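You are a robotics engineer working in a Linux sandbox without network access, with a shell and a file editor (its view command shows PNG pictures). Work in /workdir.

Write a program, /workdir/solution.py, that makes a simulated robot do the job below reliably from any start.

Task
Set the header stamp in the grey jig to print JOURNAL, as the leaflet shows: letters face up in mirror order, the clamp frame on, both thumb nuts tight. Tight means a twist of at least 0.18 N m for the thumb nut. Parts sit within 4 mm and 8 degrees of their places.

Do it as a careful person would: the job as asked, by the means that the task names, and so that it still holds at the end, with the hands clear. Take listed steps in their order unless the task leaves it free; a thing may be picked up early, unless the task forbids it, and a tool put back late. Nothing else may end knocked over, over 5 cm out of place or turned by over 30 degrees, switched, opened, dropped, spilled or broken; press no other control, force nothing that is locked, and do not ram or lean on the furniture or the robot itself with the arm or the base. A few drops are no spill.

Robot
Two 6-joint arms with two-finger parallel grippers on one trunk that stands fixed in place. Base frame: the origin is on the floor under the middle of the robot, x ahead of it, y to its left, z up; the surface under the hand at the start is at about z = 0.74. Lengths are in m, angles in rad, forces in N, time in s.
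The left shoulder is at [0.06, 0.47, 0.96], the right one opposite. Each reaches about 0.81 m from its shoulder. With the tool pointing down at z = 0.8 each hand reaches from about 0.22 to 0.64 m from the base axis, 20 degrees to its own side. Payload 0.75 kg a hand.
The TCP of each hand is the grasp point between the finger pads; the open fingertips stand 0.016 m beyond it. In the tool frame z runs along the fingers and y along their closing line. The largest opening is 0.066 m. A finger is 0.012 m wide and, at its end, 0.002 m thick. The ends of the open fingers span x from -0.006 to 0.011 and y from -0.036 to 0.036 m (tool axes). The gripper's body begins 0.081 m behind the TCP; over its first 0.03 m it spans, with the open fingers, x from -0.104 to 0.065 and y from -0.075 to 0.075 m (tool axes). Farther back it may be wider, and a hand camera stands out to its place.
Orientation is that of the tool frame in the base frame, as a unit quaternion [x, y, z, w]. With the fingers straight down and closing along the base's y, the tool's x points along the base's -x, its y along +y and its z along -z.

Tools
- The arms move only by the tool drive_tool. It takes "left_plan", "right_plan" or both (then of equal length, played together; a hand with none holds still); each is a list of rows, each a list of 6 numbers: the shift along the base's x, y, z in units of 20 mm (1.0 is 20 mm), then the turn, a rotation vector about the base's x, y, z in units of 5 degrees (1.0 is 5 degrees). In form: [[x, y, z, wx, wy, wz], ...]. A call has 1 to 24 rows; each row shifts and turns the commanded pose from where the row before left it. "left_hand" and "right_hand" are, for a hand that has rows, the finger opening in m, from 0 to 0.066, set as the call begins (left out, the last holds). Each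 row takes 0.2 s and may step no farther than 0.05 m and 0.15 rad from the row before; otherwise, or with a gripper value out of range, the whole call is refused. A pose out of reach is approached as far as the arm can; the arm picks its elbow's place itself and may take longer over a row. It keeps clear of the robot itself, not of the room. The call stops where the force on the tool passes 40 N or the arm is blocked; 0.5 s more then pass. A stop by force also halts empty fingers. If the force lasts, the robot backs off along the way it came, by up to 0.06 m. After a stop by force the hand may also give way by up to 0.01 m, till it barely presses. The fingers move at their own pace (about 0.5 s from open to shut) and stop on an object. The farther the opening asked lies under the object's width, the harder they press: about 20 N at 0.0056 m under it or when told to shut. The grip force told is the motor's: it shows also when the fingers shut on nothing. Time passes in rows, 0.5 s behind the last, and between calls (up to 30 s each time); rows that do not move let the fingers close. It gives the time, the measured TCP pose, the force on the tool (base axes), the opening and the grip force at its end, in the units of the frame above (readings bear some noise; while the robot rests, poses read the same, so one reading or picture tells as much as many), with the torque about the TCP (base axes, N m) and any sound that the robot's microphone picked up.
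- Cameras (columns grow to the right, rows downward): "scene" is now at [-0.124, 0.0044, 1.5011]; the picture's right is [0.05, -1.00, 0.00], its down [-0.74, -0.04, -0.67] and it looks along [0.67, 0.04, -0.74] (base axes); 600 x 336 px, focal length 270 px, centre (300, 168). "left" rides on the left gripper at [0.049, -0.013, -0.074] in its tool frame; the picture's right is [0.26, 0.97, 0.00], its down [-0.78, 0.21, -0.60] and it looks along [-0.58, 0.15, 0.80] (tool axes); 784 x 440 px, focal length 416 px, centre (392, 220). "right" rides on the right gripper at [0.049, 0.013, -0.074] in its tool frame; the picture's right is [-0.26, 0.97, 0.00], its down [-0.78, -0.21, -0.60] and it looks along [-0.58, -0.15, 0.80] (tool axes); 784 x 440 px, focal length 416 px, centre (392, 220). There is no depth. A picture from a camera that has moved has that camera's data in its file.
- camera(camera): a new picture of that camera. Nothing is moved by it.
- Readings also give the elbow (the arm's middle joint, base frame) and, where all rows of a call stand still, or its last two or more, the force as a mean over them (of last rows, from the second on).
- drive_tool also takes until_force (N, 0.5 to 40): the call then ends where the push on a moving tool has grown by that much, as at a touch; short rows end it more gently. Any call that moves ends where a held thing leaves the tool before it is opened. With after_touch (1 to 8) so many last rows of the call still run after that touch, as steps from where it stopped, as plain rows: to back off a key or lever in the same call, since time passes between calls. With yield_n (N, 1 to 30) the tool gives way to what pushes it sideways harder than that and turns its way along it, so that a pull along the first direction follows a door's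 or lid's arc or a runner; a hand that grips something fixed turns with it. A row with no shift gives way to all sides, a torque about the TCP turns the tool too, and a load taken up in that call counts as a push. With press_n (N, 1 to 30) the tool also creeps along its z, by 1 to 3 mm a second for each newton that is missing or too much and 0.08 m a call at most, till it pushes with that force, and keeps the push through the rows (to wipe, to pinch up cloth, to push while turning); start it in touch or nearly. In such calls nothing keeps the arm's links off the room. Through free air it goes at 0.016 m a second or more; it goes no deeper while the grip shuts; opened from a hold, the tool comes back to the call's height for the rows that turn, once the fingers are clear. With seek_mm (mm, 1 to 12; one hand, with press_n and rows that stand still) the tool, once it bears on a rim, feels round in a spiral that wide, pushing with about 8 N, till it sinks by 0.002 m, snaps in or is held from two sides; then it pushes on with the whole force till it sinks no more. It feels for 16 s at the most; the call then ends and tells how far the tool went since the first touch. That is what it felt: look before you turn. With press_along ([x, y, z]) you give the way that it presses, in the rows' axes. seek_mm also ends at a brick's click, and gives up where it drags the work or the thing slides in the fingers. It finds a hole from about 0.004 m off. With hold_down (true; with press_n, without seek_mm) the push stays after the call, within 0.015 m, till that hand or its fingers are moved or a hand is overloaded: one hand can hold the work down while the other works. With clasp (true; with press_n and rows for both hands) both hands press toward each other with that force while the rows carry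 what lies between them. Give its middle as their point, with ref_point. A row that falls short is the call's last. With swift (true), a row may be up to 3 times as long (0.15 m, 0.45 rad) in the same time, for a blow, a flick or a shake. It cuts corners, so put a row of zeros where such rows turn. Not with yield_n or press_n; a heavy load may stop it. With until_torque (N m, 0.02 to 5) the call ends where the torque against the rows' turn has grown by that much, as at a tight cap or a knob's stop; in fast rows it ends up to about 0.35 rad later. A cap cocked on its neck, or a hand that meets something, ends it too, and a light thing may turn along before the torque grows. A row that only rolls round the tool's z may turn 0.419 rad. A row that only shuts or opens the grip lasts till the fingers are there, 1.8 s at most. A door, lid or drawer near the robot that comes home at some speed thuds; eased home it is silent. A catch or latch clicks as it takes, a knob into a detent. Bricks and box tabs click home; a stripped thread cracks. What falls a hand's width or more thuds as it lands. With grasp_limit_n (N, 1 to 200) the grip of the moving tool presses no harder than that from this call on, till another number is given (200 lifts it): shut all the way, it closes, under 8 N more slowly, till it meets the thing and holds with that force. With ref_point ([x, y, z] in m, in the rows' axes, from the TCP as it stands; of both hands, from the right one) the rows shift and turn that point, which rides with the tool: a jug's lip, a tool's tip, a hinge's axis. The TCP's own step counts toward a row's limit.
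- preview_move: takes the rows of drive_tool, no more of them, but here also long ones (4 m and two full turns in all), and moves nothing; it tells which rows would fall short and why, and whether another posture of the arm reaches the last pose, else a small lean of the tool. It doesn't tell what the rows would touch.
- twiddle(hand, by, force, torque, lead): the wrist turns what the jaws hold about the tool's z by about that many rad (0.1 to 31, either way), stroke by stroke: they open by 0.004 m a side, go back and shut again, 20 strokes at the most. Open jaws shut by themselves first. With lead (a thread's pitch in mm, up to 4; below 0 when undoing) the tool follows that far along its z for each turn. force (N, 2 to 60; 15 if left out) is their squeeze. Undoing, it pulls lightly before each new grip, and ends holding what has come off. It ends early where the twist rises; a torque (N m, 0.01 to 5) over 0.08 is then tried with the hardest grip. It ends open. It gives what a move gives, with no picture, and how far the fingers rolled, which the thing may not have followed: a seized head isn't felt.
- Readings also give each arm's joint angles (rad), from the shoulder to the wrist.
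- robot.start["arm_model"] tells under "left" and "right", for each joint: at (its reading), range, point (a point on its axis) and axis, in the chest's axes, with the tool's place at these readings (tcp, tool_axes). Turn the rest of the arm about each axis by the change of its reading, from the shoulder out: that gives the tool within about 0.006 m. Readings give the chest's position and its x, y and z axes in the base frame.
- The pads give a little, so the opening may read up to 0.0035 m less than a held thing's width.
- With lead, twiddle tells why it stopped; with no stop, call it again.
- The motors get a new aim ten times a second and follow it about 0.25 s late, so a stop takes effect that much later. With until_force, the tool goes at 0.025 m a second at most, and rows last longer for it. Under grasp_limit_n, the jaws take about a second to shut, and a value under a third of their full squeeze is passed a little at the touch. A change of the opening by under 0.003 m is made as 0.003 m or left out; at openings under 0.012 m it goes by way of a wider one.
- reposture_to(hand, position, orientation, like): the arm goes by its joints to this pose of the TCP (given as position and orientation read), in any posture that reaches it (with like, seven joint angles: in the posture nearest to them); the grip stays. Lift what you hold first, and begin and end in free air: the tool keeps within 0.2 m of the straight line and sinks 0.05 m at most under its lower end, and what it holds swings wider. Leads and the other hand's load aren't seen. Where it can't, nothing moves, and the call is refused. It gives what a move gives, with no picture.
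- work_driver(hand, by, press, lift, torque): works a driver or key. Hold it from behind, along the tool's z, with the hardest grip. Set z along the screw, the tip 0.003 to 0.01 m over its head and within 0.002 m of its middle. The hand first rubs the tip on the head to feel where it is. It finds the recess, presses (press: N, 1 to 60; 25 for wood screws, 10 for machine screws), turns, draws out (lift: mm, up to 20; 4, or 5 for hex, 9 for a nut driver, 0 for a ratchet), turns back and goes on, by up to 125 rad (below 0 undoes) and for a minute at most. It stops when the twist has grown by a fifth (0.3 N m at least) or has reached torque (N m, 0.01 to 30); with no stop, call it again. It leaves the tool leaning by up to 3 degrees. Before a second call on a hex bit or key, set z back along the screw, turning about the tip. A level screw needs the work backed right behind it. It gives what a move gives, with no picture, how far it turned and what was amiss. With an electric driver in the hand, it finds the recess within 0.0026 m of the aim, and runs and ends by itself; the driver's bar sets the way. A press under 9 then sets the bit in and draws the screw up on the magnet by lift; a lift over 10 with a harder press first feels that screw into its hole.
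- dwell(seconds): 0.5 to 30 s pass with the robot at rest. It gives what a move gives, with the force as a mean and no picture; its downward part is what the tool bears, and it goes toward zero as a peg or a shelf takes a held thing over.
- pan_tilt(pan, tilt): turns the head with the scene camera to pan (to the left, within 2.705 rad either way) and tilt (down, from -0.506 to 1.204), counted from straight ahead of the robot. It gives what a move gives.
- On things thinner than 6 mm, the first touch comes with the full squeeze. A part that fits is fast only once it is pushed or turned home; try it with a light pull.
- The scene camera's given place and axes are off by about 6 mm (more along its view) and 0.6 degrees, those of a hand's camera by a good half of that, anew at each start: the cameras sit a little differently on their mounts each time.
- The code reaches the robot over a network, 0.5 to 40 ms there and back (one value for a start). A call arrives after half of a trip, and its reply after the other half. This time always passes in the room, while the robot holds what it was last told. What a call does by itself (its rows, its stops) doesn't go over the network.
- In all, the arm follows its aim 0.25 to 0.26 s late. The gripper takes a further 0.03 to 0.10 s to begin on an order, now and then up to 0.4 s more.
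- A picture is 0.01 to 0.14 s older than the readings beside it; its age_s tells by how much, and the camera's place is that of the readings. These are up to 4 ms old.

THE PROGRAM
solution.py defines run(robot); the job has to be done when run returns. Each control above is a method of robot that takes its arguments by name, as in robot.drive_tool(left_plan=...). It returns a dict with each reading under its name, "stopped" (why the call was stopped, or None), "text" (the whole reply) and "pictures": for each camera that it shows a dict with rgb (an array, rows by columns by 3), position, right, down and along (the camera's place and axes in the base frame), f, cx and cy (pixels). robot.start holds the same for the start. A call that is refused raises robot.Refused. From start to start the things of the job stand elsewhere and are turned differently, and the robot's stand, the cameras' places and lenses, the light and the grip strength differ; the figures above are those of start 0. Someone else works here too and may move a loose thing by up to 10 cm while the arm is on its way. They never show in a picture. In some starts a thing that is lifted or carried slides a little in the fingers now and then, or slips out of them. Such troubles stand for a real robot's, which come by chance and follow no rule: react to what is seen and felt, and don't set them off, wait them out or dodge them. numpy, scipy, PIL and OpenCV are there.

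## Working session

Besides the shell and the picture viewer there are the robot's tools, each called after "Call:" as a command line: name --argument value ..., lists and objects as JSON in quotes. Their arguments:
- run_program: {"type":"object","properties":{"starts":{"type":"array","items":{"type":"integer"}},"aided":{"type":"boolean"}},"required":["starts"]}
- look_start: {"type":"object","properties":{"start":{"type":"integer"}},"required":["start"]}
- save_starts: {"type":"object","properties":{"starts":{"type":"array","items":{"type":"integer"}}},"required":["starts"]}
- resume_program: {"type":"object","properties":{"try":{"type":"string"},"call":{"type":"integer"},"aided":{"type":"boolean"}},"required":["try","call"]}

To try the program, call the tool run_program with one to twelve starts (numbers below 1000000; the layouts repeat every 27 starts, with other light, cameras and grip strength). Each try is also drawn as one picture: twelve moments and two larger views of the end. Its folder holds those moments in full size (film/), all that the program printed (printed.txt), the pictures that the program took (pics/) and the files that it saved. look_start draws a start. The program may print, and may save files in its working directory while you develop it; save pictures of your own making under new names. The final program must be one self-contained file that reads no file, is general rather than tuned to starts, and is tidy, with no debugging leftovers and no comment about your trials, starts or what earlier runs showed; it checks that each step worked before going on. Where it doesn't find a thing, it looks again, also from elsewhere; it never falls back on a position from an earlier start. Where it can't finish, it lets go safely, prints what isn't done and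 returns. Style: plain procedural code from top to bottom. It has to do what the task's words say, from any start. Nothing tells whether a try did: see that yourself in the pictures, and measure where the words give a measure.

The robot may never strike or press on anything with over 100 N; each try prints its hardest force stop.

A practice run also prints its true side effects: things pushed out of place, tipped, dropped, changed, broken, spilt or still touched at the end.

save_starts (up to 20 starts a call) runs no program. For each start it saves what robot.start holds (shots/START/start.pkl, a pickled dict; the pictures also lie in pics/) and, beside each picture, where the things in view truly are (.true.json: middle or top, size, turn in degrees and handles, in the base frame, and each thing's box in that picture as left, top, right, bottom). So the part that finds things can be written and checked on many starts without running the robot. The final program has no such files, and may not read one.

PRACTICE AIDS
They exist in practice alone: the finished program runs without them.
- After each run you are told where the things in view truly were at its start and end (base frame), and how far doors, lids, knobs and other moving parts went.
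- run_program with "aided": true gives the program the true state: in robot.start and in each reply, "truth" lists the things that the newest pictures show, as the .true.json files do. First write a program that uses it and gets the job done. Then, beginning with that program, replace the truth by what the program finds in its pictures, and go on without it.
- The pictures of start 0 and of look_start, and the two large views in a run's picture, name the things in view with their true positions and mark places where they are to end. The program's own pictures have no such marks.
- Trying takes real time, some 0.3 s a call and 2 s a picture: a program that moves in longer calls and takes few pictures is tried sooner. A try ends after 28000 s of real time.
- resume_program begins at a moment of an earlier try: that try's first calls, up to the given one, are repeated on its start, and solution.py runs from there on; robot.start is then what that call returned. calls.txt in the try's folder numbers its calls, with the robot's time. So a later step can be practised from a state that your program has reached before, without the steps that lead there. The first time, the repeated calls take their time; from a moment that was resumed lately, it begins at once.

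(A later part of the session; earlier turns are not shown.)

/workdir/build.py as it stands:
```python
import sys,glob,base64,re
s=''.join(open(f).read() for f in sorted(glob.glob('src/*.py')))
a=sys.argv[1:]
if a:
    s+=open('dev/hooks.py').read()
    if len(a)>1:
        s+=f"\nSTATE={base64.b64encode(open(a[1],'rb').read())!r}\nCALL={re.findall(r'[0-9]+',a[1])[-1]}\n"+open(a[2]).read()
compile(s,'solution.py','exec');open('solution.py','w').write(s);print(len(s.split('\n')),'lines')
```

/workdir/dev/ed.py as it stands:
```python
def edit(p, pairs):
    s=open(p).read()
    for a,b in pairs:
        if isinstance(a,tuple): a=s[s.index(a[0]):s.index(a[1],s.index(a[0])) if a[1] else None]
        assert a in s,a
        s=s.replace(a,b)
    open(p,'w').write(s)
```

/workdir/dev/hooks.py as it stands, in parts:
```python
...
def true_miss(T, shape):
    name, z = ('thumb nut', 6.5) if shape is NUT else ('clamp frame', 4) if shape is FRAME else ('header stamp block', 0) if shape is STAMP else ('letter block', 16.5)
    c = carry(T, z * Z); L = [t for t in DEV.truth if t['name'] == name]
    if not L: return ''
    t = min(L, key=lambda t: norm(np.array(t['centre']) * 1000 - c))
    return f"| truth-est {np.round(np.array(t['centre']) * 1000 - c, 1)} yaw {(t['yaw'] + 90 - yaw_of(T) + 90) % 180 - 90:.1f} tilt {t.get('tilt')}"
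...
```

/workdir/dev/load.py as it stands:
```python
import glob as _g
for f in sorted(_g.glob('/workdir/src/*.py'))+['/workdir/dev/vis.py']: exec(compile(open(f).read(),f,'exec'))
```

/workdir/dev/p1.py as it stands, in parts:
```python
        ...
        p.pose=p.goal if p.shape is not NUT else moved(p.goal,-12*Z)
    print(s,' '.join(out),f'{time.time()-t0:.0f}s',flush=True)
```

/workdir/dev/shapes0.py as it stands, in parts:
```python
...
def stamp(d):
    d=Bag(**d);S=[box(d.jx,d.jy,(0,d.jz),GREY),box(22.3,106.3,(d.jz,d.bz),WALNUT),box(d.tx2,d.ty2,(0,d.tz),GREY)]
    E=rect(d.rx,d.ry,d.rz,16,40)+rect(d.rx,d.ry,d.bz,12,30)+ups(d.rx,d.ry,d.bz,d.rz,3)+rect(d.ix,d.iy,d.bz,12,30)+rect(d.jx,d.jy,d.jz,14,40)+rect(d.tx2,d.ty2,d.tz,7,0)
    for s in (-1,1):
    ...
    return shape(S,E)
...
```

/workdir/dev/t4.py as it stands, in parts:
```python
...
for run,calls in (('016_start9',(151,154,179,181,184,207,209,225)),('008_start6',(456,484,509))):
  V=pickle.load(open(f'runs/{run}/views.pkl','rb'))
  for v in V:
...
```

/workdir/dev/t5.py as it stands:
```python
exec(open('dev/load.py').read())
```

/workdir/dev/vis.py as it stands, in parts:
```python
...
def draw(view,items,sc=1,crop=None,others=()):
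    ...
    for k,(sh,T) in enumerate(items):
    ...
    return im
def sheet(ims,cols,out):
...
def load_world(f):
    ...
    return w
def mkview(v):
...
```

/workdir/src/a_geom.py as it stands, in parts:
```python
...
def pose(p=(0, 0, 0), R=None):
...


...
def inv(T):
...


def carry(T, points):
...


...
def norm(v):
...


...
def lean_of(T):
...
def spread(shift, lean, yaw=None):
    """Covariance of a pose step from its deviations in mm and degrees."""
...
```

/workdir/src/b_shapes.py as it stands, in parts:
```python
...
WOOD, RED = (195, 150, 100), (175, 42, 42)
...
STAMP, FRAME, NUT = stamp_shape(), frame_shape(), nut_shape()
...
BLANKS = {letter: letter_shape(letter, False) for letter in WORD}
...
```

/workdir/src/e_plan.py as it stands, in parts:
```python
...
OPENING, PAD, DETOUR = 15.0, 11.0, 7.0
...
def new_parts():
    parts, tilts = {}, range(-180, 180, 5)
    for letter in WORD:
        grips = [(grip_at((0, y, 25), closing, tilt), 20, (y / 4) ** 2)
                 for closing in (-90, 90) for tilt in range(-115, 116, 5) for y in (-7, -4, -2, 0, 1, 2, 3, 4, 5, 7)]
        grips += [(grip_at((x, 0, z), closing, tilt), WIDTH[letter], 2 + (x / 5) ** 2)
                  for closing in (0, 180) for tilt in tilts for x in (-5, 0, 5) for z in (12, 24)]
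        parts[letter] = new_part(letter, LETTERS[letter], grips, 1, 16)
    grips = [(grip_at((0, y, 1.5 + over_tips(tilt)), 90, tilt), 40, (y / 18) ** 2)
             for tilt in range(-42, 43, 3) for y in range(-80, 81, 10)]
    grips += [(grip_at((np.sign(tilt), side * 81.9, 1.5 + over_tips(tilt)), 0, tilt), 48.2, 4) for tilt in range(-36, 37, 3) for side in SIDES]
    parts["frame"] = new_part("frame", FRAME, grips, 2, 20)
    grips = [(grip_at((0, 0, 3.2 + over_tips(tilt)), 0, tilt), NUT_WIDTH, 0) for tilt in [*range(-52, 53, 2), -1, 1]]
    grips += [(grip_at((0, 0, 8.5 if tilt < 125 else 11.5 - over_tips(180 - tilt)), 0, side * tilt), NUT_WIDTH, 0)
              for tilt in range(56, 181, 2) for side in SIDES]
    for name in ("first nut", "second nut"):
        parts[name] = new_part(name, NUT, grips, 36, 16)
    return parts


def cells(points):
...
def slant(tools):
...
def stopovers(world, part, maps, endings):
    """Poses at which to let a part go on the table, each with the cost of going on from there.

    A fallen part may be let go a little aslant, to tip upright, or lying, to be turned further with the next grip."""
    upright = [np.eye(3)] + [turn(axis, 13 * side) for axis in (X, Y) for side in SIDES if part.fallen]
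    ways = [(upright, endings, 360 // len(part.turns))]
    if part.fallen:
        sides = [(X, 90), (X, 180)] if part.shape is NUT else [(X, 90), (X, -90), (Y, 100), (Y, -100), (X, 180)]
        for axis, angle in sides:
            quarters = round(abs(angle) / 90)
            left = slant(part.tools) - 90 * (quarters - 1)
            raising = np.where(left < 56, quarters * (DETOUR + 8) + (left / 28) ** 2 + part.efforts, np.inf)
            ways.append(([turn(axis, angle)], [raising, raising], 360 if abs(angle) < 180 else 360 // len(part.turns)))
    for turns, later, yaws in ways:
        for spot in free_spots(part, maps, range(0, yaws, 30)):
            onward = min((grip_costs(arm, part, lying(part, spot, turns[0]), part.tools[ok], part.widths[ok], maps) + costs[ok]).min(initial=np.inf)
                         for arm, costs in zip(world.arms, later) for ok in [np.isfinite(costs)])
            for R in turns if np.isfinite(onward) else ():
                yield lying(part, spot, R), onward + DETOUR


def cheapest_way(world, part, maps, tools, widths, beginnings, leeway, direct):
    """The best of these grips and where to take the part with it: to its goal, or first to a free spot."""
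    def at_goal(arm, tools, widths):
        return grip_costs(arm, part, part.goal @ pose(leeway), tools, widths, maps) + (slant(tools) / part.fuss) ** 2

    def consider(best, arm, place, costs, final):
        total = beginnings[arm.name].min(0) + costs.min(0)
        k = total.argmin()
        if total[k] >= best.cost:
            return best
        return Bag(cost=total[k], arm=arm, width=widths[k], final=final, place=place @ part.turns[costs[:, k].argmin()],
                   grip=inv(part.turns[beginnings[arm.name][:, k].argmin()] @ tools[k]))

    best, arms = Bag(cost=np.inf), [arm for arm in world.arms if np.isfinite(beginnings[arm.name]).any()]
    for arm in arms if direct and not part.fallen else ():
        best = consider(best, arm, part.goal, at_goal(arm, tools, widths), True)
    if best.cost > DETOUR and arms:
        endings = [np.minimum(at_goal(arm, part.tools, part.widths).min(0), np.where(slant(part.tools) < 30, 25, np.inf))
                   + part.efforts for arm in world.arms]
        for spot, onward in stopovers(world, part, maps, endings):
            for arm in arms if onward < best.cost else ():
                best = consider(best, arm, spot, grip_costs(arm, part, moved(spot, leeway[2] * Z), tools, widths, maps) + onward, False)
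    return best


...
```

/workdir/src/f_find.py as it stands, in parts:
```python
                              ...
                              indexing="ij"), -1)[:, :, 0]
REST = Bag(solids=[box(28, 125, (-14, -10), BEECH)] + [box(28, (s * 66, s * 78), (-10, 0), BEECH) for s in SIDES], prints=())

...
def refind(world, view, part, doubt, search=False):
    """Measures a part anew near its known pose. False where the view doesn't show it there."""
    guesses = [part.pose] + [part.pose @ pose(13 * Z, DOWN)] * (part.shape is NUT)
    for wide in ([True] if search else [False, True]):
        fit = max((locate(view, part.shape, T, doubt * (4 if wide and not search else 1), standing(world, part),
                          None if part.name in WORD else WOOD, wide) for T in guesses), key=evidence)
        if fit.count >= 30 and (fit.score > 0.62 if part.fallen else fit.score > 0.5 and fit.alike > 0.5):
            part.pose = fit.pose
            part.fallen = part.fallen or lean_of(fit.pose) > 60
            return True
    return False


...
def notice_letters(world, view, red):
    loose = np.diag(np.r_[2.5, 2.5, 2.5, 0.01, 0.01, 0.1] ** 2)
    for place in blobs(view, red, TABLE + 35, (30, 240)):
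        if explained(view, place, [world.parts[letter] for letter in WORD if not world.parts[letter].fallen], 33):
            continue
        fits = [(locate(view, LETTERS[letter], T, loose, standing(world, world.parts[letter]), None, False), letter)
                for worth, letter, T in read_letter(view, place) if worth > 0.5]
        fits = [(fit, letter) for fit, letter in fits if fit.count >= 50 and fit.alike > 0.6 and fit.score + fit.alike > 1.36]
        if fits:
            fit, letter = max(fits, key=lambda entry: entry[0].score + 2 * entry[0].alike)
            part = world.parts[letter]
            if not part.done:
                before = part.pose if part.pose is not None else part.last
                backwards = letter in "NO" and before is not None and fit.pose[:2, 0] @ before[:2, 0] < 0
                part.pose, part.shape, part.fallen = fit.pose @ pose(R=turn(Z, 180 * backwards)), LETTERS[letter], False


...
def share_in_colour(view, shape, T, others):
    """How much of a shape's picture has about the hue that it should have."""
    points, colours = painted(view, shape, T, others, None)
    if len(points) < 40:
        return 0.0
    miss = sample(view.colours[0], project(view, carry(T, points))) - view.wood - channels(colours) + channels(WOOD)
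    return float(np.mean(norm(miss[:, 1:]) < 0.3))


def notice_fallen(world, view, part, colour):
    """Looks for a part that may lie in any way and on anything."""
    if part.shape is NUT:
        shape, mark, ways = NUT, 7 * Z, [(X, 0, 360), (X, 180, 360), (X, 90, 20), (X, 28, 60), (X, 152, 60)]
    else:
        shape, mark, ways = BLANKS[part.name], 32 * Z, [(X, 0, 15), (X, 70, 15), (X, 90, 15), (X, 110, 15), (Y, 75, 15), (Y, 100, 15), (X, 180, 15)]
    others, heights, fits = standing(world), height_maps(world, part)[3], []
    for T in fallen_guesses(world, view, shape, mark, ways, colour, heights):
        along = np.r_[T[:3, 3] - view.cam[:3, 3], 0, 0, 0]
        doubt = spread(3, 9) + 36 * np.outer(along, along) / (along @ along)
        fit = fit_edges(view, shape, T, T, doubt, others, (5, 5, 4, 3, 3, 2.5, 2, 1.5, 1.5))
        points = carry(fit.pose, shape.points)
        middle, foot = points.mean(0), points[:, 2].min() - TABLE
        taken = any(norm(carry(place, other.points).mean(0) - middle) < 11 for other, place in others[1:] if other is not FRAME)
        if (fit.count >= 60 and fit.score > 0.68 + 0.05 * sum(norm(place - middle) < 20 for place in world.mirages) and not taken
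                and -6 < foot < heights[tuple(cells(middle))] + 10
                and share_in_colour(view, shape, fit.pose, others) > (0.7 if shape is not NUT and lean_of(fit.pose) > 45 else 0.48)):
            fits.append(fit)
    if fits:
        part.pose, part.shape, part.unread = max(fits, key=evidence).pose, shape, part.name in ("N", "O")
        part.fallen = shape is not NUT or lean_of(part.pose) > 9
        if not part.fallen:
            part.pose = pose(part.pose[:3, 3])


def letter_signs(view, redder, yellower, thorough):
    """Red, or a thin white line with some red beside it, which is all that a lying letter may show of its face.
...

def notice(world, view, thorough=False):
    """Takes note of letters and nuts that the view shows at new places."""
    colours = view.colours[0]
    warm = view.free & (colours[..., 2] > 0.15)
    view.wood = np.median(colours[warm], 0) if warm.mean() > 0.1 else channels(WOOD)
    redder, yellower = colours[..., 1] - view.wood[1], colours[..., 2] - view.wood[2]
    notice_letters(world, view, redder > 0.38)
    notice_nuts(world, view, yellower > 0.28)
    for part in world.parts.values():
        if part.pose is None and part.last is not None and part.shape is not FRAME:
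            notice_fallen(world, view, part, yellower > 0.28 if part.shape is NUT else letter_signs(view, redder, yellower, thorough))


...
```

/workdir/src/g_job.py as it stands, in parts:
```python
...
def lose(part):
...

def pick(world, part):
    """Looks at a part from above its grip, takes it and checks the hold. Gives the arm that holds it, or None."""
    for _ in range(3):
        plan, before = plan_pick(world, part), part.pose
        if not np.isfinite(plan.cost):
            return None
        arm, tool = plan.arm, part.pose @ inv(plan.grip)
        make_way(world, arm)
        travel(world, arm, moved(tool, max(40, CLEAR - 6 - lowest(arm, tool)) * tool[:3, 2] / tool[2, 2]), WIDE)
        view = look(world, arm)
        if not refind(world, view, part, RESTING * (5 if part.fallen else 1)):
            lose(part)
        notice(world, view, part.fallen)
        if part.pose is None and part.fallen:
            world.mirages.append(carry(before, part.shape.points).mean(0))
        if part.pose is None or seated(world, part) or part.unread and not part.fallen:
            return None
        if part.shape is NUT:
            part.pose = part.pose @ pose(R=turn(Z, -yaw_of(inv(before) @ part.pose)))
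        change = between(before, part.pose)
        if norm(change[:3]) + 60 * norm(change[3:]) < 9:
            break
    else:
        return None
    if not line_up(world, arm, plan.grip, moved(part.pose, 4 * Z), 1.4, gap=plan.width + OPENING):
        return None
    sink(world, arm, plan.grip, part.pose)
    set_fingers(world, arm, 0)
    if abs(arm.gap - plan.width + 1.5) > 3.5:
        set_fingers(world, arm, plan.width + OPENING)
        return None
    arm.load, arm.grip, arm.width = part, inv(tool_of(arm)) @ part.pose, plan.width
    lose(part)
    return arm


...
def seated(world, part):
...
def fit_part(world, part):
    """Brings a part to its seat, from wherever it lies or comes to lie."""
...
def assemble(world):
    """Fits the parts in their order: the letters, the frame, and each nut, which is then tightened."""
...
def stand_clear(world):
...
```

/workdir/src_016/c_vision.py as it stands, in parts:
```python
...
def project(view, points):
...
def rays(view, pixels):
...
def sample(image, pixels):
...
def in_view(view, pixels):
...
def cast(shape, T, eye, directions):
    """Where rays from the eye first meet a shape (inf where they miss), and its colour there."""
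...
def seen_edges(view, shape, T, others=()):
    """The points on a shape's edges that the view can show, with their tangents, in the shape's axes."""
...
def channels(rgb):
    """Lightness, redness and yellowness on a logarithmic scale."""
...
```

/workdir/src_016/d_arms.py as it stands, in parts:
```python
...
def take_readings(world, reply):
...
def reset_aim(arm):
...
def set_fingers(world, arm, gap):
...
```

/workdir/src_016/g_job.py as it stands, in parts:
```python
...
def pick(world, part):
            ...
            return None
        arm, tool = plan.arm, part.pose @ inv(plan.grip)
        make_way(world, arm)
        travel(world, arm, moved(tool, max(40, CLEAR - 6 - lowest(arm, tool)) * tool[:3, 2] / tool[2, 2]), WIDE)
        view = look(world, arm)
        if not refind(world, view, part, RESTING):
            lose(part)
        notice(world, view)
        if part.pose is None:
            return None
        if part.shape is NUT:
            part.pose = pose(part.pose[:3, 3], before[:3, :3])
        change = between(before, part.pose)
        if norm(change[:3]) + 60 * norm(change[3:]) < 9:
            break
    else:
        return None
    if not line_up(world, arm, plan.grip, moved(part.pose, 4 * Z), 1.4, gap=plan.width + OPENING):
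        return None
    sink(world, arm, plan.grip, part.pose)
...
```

```bash
cd /workdir && cat dev/vis.py && cat > /tmp/e1.py <<'EOF'
exec(open('dev/ed.py').read())
edit('src/e_plan.py',[
("""        endings = [np.minimum(at_goal(arm, part.tools, part.widths).min(0), np.where(slant(part.tools) < 30, 25, np.inf))
                   + part.efforts for arm in world.arms]
""","""        anyhow = np.where(slant(part.tools) < 30, 0 if part.fallen else 25, np.inf)
        endings = [np.minimum(at_goal(arm, part.tools, part.widths).min(0), anyhow) + part.efforts for arm in world.arms]
"""),
("quarters * (DETOUR + 8)","30 * quarters"),
])
edit('src/f_find.py',[
('''def notice_fallen(world''','''def own_score(view, shape, T, others):
    """How well a shape's edges are met where no other thing's edges account for that."""
    drawn = np.zeros(view.free.shape, np.uint8)
    for other, place in others:
        points, tangents = seen_edges(view, other, place, [(shape, T)] if other is not STAMP else ())
        ends = project(view, carry(place, points[:, None] + [[-3], [3]] * tangents[:, None]))
        cv2.polylines(drawn, np.round(ends).astype(np.int32), False, 1, 3)
    return fit_edges(Bag(**{**vars(view), "free": view.free & (drawn == 0)}), shape, T, T, spread(0.01, 0.01), others, (1.5,)).score


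def notice_fallen(world'''),
])
EOF
python3 /tmp/e1.py
cat > dev/t3.py <<'EOF'
exec(open('dev/load.py').read())
run=sys.argv[1];V=pickle.load(open(f'runs/{run}/views.pkl','rb'));kind=sys.argv[3];calls=list(map(int,sys.argv[4:]))
ims=[];GOOD=[];_s=share_in_colour;_f=fit_edges;LAST=[0]
def fit_edges(*a):
    LAST[0]=_f(*a);return LAST[0]
def share_in_colour(*a):
    f=LAST[0];f.share=_s(*a);f.own=own_score(*a);f.n2=LAST[0].count;GOOD.append(f);return f.share
for v in V:
    if calls and v.call not in calls: continue
    w=load_world(sys.argv[2]);p=w.parts['first nut' if kind=='nut' else kind];p.pose=None
    GOOD.clear();view=mkview(v);t0=time.time();colours=view.colours[0]
    view.wood=wood = np.median(colours[view.free & (colours[..., 2] > 0.15)], 0)
    S=NUT if kind=='nut' else BLANKS[kind]
    import os
    notice_fallen(w,view,p,colours[...,2]>wood[2]+.28 if S is NUT else letter_signs(view,colours[...,1]-wood[1],colours[...,2]-wood[2],bool(os.environ.get('TH'))));out=[];seen=[]
    name='thumb nut' if S is NUT else 'letter block'
    for f in sorted(GOOD,key=evidence)[::-1]:
        c=carry(f.pose,(6.5 if S is NUT else 16.5)*Z);L=[t for t in v.truth if t['name']==name]
        if any(norm(c-a)<20 and abs(lean_of(f.pose)-b)<40 for a,b in seen): continue
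        seen.append((c,lean_of(f.pose)))
        t=min(L,key=lambda t:norm(np.array(t['centre'])*1000-c)) if L else None
        e=np.array(t['centre'])*1000-c-[7,3,0] if t else np.ones(3)*99
        u=np.clip(project(view,c).astype(int),55,(729,385));im=draw(view,[(S,f.pose)],2,(u[0]-55,u[1]-55,u[0]+55,u[1]+55));cv2.putText(im,f'{v.call} {f.score:.2f} {f.own:.2f}',(2,12),0,.45,(0,255,255));ims.append(im)
        out.append(f"{f.score:.2f} n{f.count} c{f.share:.2f} own {f.own:.2f}/{f.n2} "+(f"[e{norm(e):.0f} {lean_of(f.pose):.0f}/{t.get('tilt')}]" if norm(e)<20 else 'X'))
    vis=[t.get('tilt') for t in v.truth if t['name']==name and (t.get('tilt') or 0)>30 and in_view(view,project(view,np.array([t['centre']])*1000-[7,3,0]))[0] and norm(np.array(t['centre'])*1000-view.cam[:3,3])<360]
    print(v.call,f'{time.time()-t0:.0f}s',vis,' | '.join(out),flush=True)
if ims: sheet(ims,7,os.environ.get('OUT','v/a.png'))
EOF
ls runs/020_start9/*.pkl
(python3 dev/t3.py 020_start9 runs/020_start9/state_324.pkl L 310 313 316 319 326 466 469 472 475 478 481 484 488 491 > /tmp/o1 2>&1 &) ; TH=1 OUT=v/b.png timeout 500 python3 dev/t3.py 020_start9 runs/020_start9/state_324.pkl L 313 326 466 491; cat /tmp/o1
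```

```text
import json,pickle,sys,time,glob
def loadpic(f):
    d=json.load(open(f[:-4]+'.json'));d['rgb']=cv2.imread(f)[:,:,::-1];return d
def camof(d): return pose(np.array(d['position'])*1000,Rotation.from_matrix(np.array([d['right'],d['down'],d['along']]).T).as_matrix())
def draw(view,items,sc=1,crop=None,others=()):
    im=cv2.resize(np.ascontiguousarray(view.rgb[:,:,::-1]).astype(np.uint8),None,fx=sc,fy=sc,interpolation=cv2.INTER_CUBIC)
    cs,_=cv2.findContours((~view.free).astype(np.uint8),cv2.RETR_LIST,cv2.CHAIN_APPROX_SIMPLE);cv2.polylines(im,[c*sc for c in cs],True,(255,0,255),1)
    for k,(sh,T) in enumerate(items):
        P,_=seen_edges(view,sh,T,[i for j,i in enumerate(items) if j!=k])
        for u in (project(view,carry(T,P))+.5)*sc-.5: cv2.circle(im,tuple(int(x) for x in np.round(u*16)),14,[(0,255,0),(255,255,0),(0,255,255)][k%3],-1,cv2.LINE_AA,4)
    if crop is not None: im=im[crop[1]*sc:crop[3]*sc,crop[0]*sc:crop[2]*sc]
    return im
def sheet(ims,cols,out):
    h=max(i.shape[0] for i in ims);w=max(i.shape[1] for i in ims);M=np.zeros((-(-len(ims)//cols)*h,cols*w,3),np.uint8)
    for k,i in enumerate(ims): M[k//cols*h:k//cols*h+i.shape[0],k%cols*w:k%cols*w+i.shape[1]]=i
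    cv2.imwrite(out,M)
np.set_printoptions(precision=2,suppress=True,linewidth=200)
def fmt(s): return np.round(np.r_[s[:3],np.degrees(s[3:])],2)
def load_world(f):
    s=pickle.load(open(f,'rb'));w=Bag(parts=new_parts(),**{k:s[k] for k in ('stamp','sights','arms','doubt')},rests=[(REST,T) for T in s['rests']],mirages=[])
    w.bare=np.unpackbits(s['bare'])[:GROUND[...,0].size].reshape(GROUND.shape[:2])>0
    for n,d in s['parts'].items(): vars(w.parts[n]).update(d)
    return w
def mkview(v):
    view=new_view(dict(rgb=v.rgb,f=v.f,cx=v.centre[0]+.5,cy=v.centre[1]+.5),v.cam);view.free=finger_mask(view,v.tool,v.gap);return view
runs/020_start9/state_324.pkl
runs/020_start9/state_393.pkl
runs/020_start9/state_463.pkl
runs/020_start9/state_488.pkl
runs/020_start9/state_545.pkl
runs/020_start9/views.pkl
313 47s [180, 52] 
326 25s [73, 52] 0.78 n70 c0.94 own 0.00/0 X | 0.72 n78 c0.92 own 0.79/53 X | 0.73 n70 c0.82 own 0.75/51 X | 0.68 n67 c0.85 own 0.66/19 X
466 43s [180] 0.85 n67 c0.72 own 0.87/50 [e19 177/0] | 0.78 n76 c0.48 own 0.85/30 X
491 25s [180, 90, 52] 0.82 n82 c0.99 own 0.82/82 [e2 177/180] | 0.74 n70 c0.96 own 0.74/70 [e3 89/90]
313 11s [180, 52] 
319 3s [] 
326 8s [73, 52] 0.78 n67 c0.79 own 0.84/51 X
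466 11s [180] 0.75 n79 c0.43 own 0.79/34 X | 0.71 n71 c1.00 own 0.65/52 [e0 177/180]
472 10s [180] 0.75 n63 c0.88 own 0.79/48 X | 0.70 n62 c0.25 own 0.62/48 [e15 100/90]
481 8s [90, 90] 0.84 n89 c0.95 own 0.84/89 [e3 90/90]
488 4s [52] 
491 6s [180, 90, 52] 0.75 n70 c0.96 own 0.75/70 [e2 89/90]
```

```bash
cd /workdir && python3 dev/m.py v/a.png v/b.png >/dev/null 2>&1; ls -la v/a.png v/b.png; cat dev/m.py
```

```text
-rw-r--r-- 1 agent agent 432100 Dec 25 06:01 v/a.png
-rw-r--r-- 1 agent agent 569727 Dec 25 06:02 v/b.png
import cv2,numpy as np,sys
ims=[cv2.imread(f) for f in sys.argv[1:]]
while len(ims)%2: ims.append(0*ims[0])
cv2.imwrite('v/a.png',np.vstack([np.hstack(ims[k:k+2]) for k in range(0,len(ims),2)]))
```

View /workdir/v/a.png

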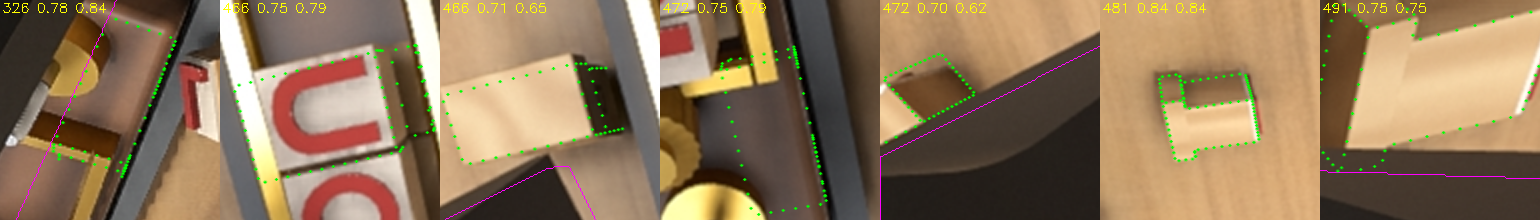

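```bash
cd /workdir && cat > /tmp/e1.py <<'EOF'
exec(open('dev/ed.py').read())
edit('src/f_find.py',[
(('def own_score(','def notice_fallen(world'),''),
('''    """How much of a shape's picture has about the hue that it should have."""''','''    """How much of a shape's picture has about the hue that it should have; none where a letter's wood would be too dark."""'''),
('''    miss = sample(view.colours[0], project(view, carry(T, points))) - view.wood - channels(colours) + channels(WOOD)
    return float(np.mean(norm(miss[:, 1:]) < 0.3))
''','''    seen = sample(view.colours[0], project(view, carry(T, points))) - view.wood
    right = norm((seen - channels(colours) + channels(WOOD))[:, 1:]) < 0.3
    return float(right.mean()) if shape is NUT or np.mean(right & (seen[:, 0] > -0.13)) > 0.2 else 0.0
'''),
("[(X, 0, 15), (X, 70, 15), (X, 90, 15), (X, 110, 15), (Y, 75, 15), (Y, 100, 15), (X, 180, 15)]","LYING"),
("REST = Bag(","LYING = [(X, angle, 15) for angle in (0, 48, 70, 90, 110, 180)] + [(Y, angle, 15) for angle in (48, 75, 100)]\nREST = Bag("),
])
EOF
python3 /tmp/e1.py; sed -i 's/f.own=own_score(\*a);f.n2=LAST\[0\].count;/P,_=painted(*a,None);f.own=np.percentile(sample(a[0].colours[0],project(a[0],carry(a[2],P)))[:,0]-a[0].wood[0],75) if len(P)>39 else -9;f.n2=0;/' dev/t3.py
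(python3 dev/t3.py 020_start9 runs/020_start9/state_324.pkl L 310 313 316 319 326 466 469 472 475 478 481 484 488 491 > /tmp/o1 2>&1 &) ; TH=1 OUT=v/b.png timeout 500 python3 dev/t3.py 020_start9 runs/020_start9/state_324.pkl L 313 326 466 491; cat /tmp/o1
```

```text
313 53s [180, 52] 0.71 n71 c0.40 own 0.08/0 [e14 44/52]
326 25s [73, 52] 0.85 n67 c0.84 own -0.13/0 X | 0.78 n70 c0.94 own -0.12/0 X | 0.72 n78 c0.00 own -0.16/0 X | 0.73 n70 c0.82 own -0.10/0 X | 0.68 n67 c0.85 own -0.09/0 X
466 68s [180] 0.85 n67 c0.00 own -0.10/0 [e19 177/0] | 0.78 n76 c0.48 own 0.11/0 X
491 31s [180, 90, 52] 0.82 n82 c0.99 own 0.14/0 [e2 177/180] | 0.74 n70 c0.96 own 0.18/0 [e3 89/90]
313 12s [180, 52] 0.73 n69 c0.47 own 0.10/0 [e11 45/52]
319 2s [] 
326 9s [73, 52] 0.78 n67 c0.79 own -0.10/0 X | 0.77 n63 c0.86 own -0.13/0 X
466 12s [180] 0.75 n79 c0.43 own 0.11/0 X | 0.71 n71 c1.00 own 0.14/0 [e0 177/180]
472 11s [180] 0.75 n63 c0.00 own -0.27/0 X | 0.70 n62 c0.25 own -0.05/0 [e15 100/90]
481 9s [90, 90] 0.84 n89 c0.95 own 0.07/0 [e3 90/90]
488 4s [52] 
491 7s [180, 90, 52] 0.75 n70 c0.96 own 0.18/0 [e2 89/90]
```

```bash
cd /workdir && cat > /tmp/e1.py <<'EOF'
exec(open('dev/ed.py').read())
edit('src/f_find.py',[
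(('''    colours = view.colours[0]
    warm''','''    notice_letters(world, view, redder'''),'''    view.wood = table_colour(world, view)
    _, redder, yellower = np.moveaxis(view.colours[0] - view.wood, -1, 0)
'''),
('def notice(world','''def table_colour(world, view):
    pixels = np.argwhere(view.free & (view.colours[0][..., 2] > 0.15))[::23, ::-1]
    pixels = pixels[~np.isfinite(cast(STAMP, world.stamp.pose, view.cam[:3, 3], rays(view, pixels))[0])]
    return np.median(view.colours[0][pixels[:, 1], pixels[:, 0]], 0) if len(pixels) > 800 else channels(WOOD)


def notice(world'''),
("seen[:, 0] > -0.13","seen[:, 0] > -0.09"),
])
edit('dev/t3.py',[("np.median(colours[view.free & (colours[..., 2] > 0.15)], 0)","table_colour(w,view)")])
EOF
python3 /tmp/e1.py
(python3 dev/t3.py 020_start9 runs/020_start9/state_324.pkl L 310 313 316 319 326 466 469 472 475 478 481 484 488 491 > /tmp/o1 2>&1 &) ; TH=1 OUT=v/b.png timeout 500 python3 dev/t3.py 020_start9 runs/020_start9/state_324.pkl L 313 326 491; sleep 5; cat /tmp/o1; python3 - <<'EOF'
import cv2,numpy as np
a=cv2.imread('/workdir/v/a.png');b=cv2.imread('/workdir/v/b.png');cv2.imwrite('/workdir/v/c.png',np.vstack([a,b]))
EOF
```

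```text
313 59s [180, 52] 0.70 n71 c0.41 own 0.07/0 [e14 44/52]
326 29s [73, 52] 0.83 n67 c0.00 own -0.14/0 X | 0.78 n70 c0.00 own -0.13/0 X | 0.80 n62 c0.00 own -0.14/0 X | 0.72 n78 c0.00 own -0.16/0 X | 0.70 n67 c0.00 own -0.10/0 X
491 35s [180, 90, 52] 0.82 n82 c0.99 own 0.11/0 [e2 177/180] | 0.74 n70 c0.96 own 0.15/0 [e3 89/90]
313 14s [180, 52] 0.73 n69 c0.47 own 0.10/0 [e11 45/52]
319 3s [] 
326 10s [73, 52] 0.78 n67 c0.00 own -0.10/0 X | 0.77 n63 c0.00 own -0.14/0 X
466 14s [180] 0.75 n79 c0.43 own 0.09/0 X | 0.70 n71 c1.00 own 0.13/0 [e1 177/180] | 0.70 n71 c0.83 own 0.02/0 [e16 100/0]
472 11s [180] 0.70 n62 c0.25 own -0.06/0 [e15 100/90]
481 10s [90, 90] 0.84 n89 c0.95 own 0.06/0 [e3 90/90]
488 5s [52] 
491 7s [180, 90, 52] 0.73 n71 c0.96 own 0.15/0 [e3 89/90]
```

View /workdir/v/c.png

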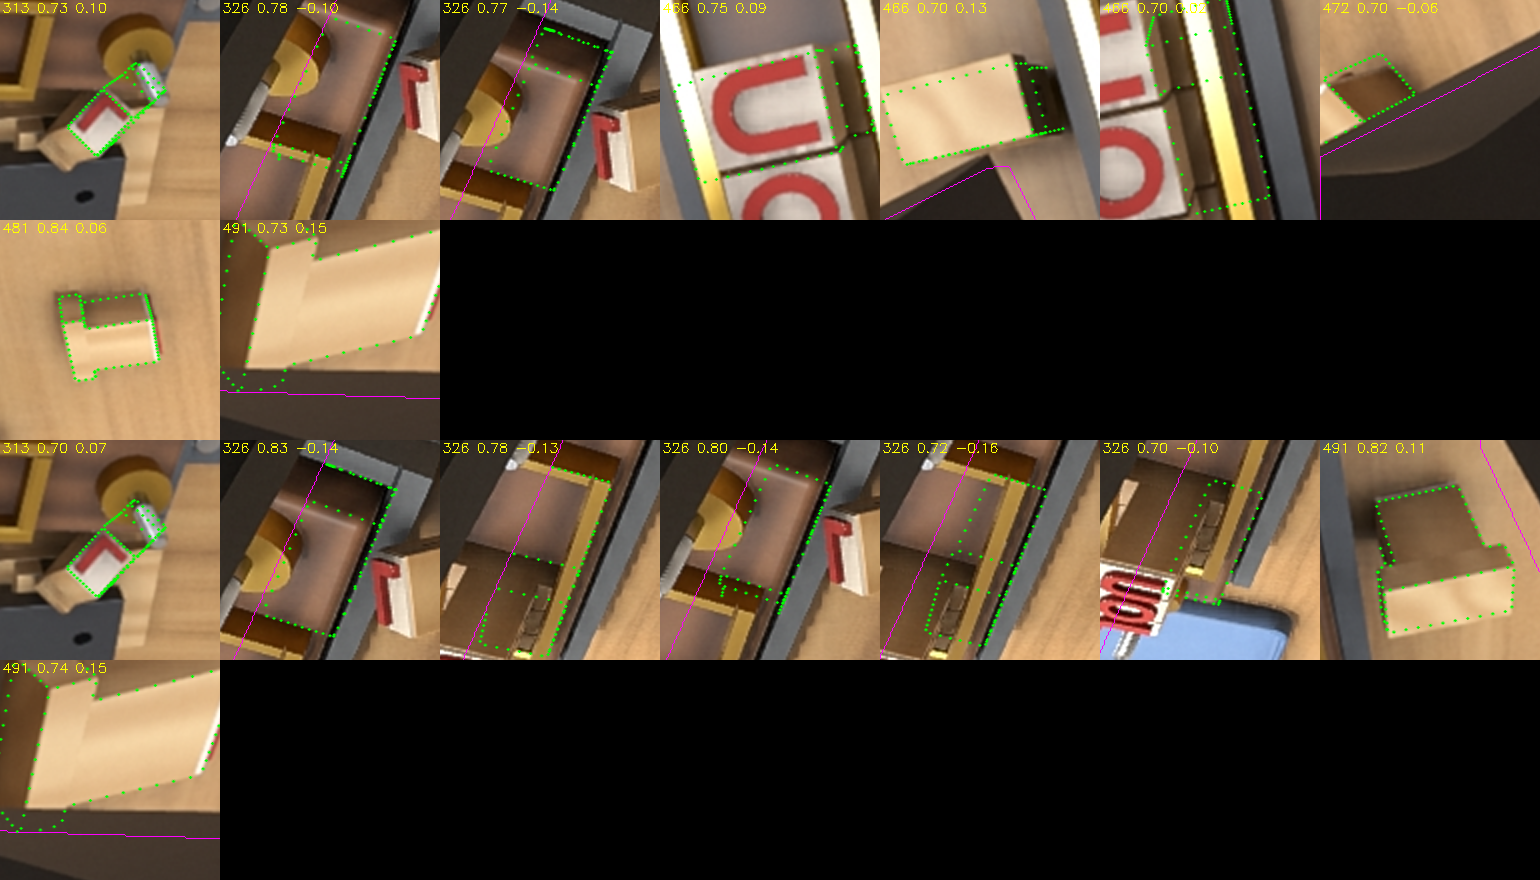

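```bash
cd /workdir && cat > /tmp/e1.py <<'EOF'
exec(open('dev/ed.py').read())
edit('src/f_find.py',[
('''        taken = any(norm(carry(place, other.points).mean(0) - middle) < 11 for other, place in others[1:] if other is not FRAME)
''','''        taken = inside((points + middle) / 2, others[1:] if shape is NUT else others)
'''),
('def notice_fallen(world','''def inside(points, things):
    return any(((low < local) & (local < high)).all(1).any()
               for shape, T in things for local in [carry(inv(T), points)] for low, high, _, _ in shape.solids)


def notice_fallen(world'''),
("(fit.score > 0.62 if part.fallen else","(fit.score > 0.65 if part.fallen else"),
])
edit('src/g_job.py',[
('''def pick(world, part):''','''def mistrust(world, part, place):
    """Gives up a part's pose. What seemed to be a fallen part there has to show more clearly to be believed again."""
    if part.fallen:
        world.mirages.append(carry(place, part.shape.points).mean(0))
    lose(part)


def pick(world, part):'''),
('''        if not np.isfinite(plan.cost):
            return None
        arm, tool''','''        if not np.isfinite(plan.cost):
            return mistrust(world, part, before)
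        arm, tool'''),
('''        if part.pose is None and part.fallen:
            world.mirages.append(carry(before, part.shape.points).mean(0))
        if part.pose is None or seated(world, part) or part.unread and not part.fallen:
''','''        if part.pose is None:
            return mistrust(world, part, before)
        if seated(world, part) or part.unread and not part.fallen:
'''),
('''        set_fingers(world, arm, plan.width + OPENING)
        return None
''','''        set_fingers(world, arm, plan.width + OPENING)
        return mistrust(world, part, part.pose) if part.fallen else None
'''),
])
EOF
python3 /tmp/e1.py
(timeout 560 python3 dev/p2.py 3 R 5 > /tmp/o1 2>&1 &) ; timeout 500 python3 dev/t3.py 020_start9 runs/020_start9/state_324.pkl L  326 466 472 481 491; timeout 200 python3 dev/t3.py 020_start9 runs/020_start9/state_488.pkl nut 491 493 504 507 525 545;  cat /tmp/o1
```

```text
326 10s [73, 52] 0.78 n67 c0.00 own -0.10/0 X
466 13s [180] 0.70 n71 c1.00 own 0.13/0 [e1 177/180] | 0.70 n71 c0.83 own 0.02/0 [e16 100/0]
472 12s [180] 0.70 n62 c0.25 own -0.06/0 [e15 100/90]
481 9s [90, 90] 0.84 n89 c0.95 own 0.06/0 [e3 90/90]
491 6s [180, 90, 52] 0.73 n71 c0.96 own 0.15/0 [e3 89/90]
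491 4s [151] 0.72 n119 c0.29 own -0.05/0 X | 0.70 n135 c0.20 own -0.24/0 X
493 5s [151] 0.80 n149 c0.00 own -0.22/0 X | 0.71 n129 c0.26 own -0.15/0 X | 0.78 n76 c0.31 own -0.10/0 X | 0.70 n111 c0.17 own -0.26/0 X | 0.70 n107 c0.56 own -0.21/0 X
504 3s [166] 0.76 n162 c0.88 own -0.22/0 [e1 178/166] | 0.70 n123 c0.68 own -0.09/0 X
507 4s [166] 0.87 n166 c0.45 own 0.10/0 [e1 178/166] | 0.77 n167 c0.65 own -0.09/0 X | 0.75 n140 c0.49 own 0.10/0 [e5 1/166]
525 4s [90, 90] 0.85 n160 c0.76 own -0.13/0 [e2 90/90] | 0.76 n166 c0.82 own -0.14/0 [e2 90/90]
545 3s [] 0.87 n140 c0.57 own 0.07/0 [e1 3/0]
[ 286. -190.] lean 90: [r c11 40>37 lean 13 3s] [r c5 15>15 lean 0 1s]
[ 288. -122.] lean 180: [r c52 40>40 lean 100 3s] [l c14 35>52 lean 13 3s] [r c2 0>0 lean 0 1s]
[308. 108.] lean 90: [l c11 40>37 lean 13 4s] [r c6 15>15 lean 0 1s]
[ 415. -124.] lean 90: [r c14 40>37 lean 13 3s] [r c2 0>0 lean 0 0s]
[345.  57.] lean 180: [r c52 40>40 lean 100 3s] [r c14 45>42 lean 13 3s] [r c5 15>15 lean 0 1s]
```

View /workdir/v/a.png

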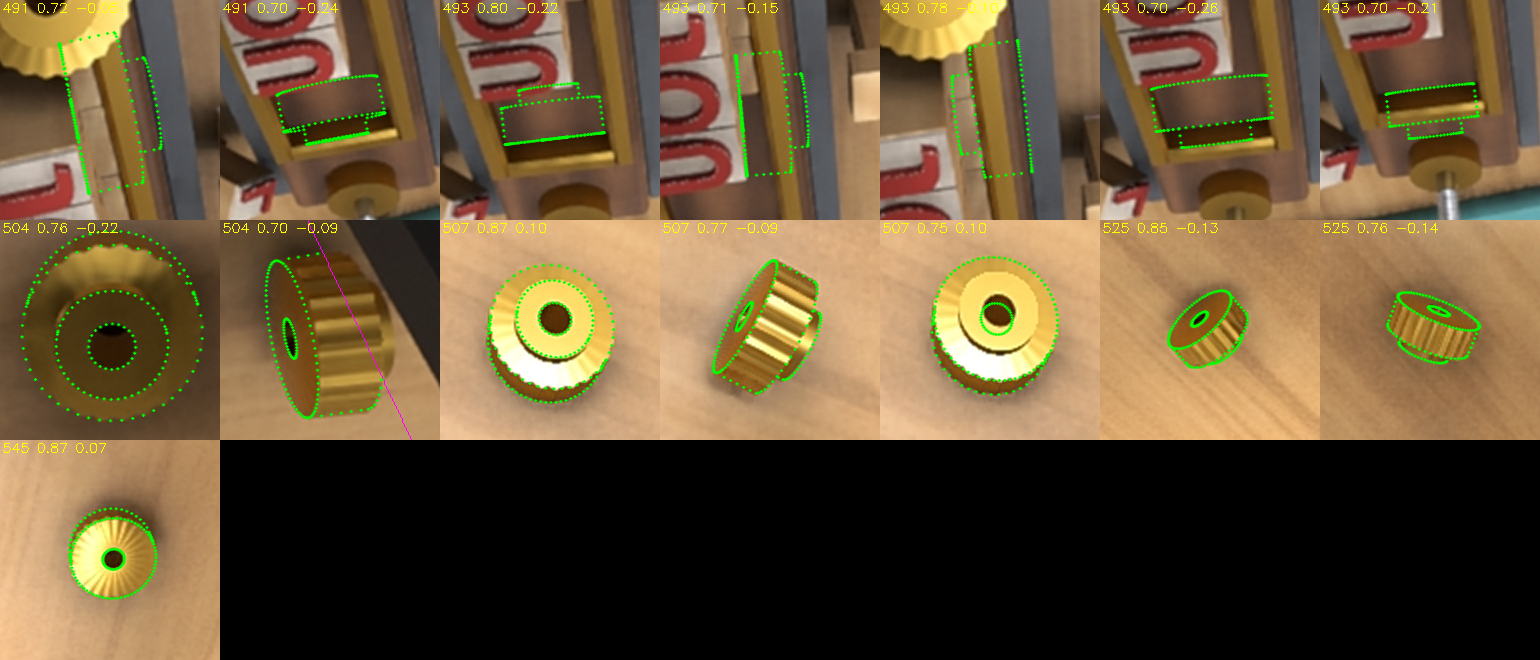

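```bash
cd /workdir && cat > /tmp/e1.py <<'EOF'
exec(open('dev/ed.py').read())
edit('src/f_find.py',[
(('''        taken = inside(''','''    if fits:
        part.pose, part.shape, part.unread'''),'''        if (fit.count < 60 or fit.score < 0.68 + 0.05 * sum(norm(place - middle) < 20 for place in world.mirages)
                or not -6 < foot < heights[tuple(cells(middle))] + 10 or inside((points + middle) / 2, others[shape is NUT:])):
            continue
        edge_on = shape is NUT and abs(fit.pose[:3, 2] @ along[:3]) < 0.12 * norm(along)
        if not edge_on and share_in_colour(view, shape, fit.pose, others) > (0.4 if shape is NUT else 0.7 if lean_of(fit.pose) > 45 else 0.48):
            fits.append(fit)
'''),
])
EOF
python3 /tmp/e1.py
cat > dev/x6.py <<'EOF'

def experiment(w):
    take_readings(w, w.robot.start)
    for a in w.arms: reset_aim(a)
    for n in ('R', 'N', 'A'):
        w.parts[n].done = fit_part(w, w.parts[n])
    assemble(w); stand_clear(w)
EOF
python3 - <<'EOF'
import os;os.chdir('/workdir')
exec(open('dev/load.py').read())
w=load_world('runs/016_start9/state_231.pkl')
for n,p in w.parts.items(): print(n,p.done,p.pose is None,p.last is None,p.fallen)
EOF
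ls runs/016_start9/*.pkl; python3 build.py dev runs/016_start9/state_231.pkl dev/x6.py
```

```text
J True False False False
O True False False False
U True False False False
R False True False False
N False True False False
A False True False False
L False True False False
frame False False True False
first nut False True False False
second nut False True False False
runs/016_start9/state_231.pkl
runs/016_start9/state_end.pkl
runs/016_start9/views.pkl
1741 lines
```

Call:
resume_program --try "016_start9" --call 231 --aided true

```text
start 9: the program ran to its end; ended at 3875 s after 1417 calls; force stops 5, the hardest at 40 N; side effects: none; picture: runs/021_start9/film.png
truly, at the start (base frame, m): letter block middle [0.493, 0.182, 0.76], turned -80.0 degrees; letter block middle [0.466, -0.248, 0.76], turned -87.0 degrees; letter block middle [0.532, -0.244, 0.76], turned -87.0 degrees; letter block middle [0.469, -0.298, 0.76], turned -87.0 degrees; letter block middle [0.558, 0.194, 0.76], turned -80.0 degrees; letter block middle [0.484, 0.231, 0.76], turned -80.0 degrees; letter block middle [0.549, 0.243, 0.76], turned -80.0 degrees; clamp frame middle [0.61, -0.023, 0.758], turned -83.0 degrees; thumb nut middle [0.647, 0.208, 0.746], turned -46.0 degrees; thumb nut middle [0.697, -0.153, 0.746], turned -58.0 degrees; teal type tray middle [0.521, 0.212, 0.745], turned -80.0 degrees; header stamp block middle [0.515, -0.03, 0.772], turned -90.0 degrees; blue type tray middle [0.501, -0.271, 0.745], turned -87.0 degrees
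truly, at the end (base frame, m): letter block middle [0.516, -0.062, 0.786], turned -90.0 degrees; letter block middle [0.516, 0.005, 0.778], turned 109.0 degrees; letter block middle [0.313, -0.066, 0.757], turned 120.0 degrees; letter block middle [0.371, -0.006, 0.757], turned -90.0 degrees; letter block middle [0.286, 0.061, 0.749], turned -8.0 degrees; clamp frame middle [0.61, -0.023, 0.758], turned -83.0 degrees; thumb nut middle [0.45, 0.118, 0.746], turned -152.0 degrees; teal type tray middle [0.521, 0.212, 0.745], turned -80.0 degrees; header stamp block middle [0.515, -0.029, 0.772], turned -90.0 degrees; frame rest middle [0.61, -0.023, 0.747], turned -83.0 degrees
```

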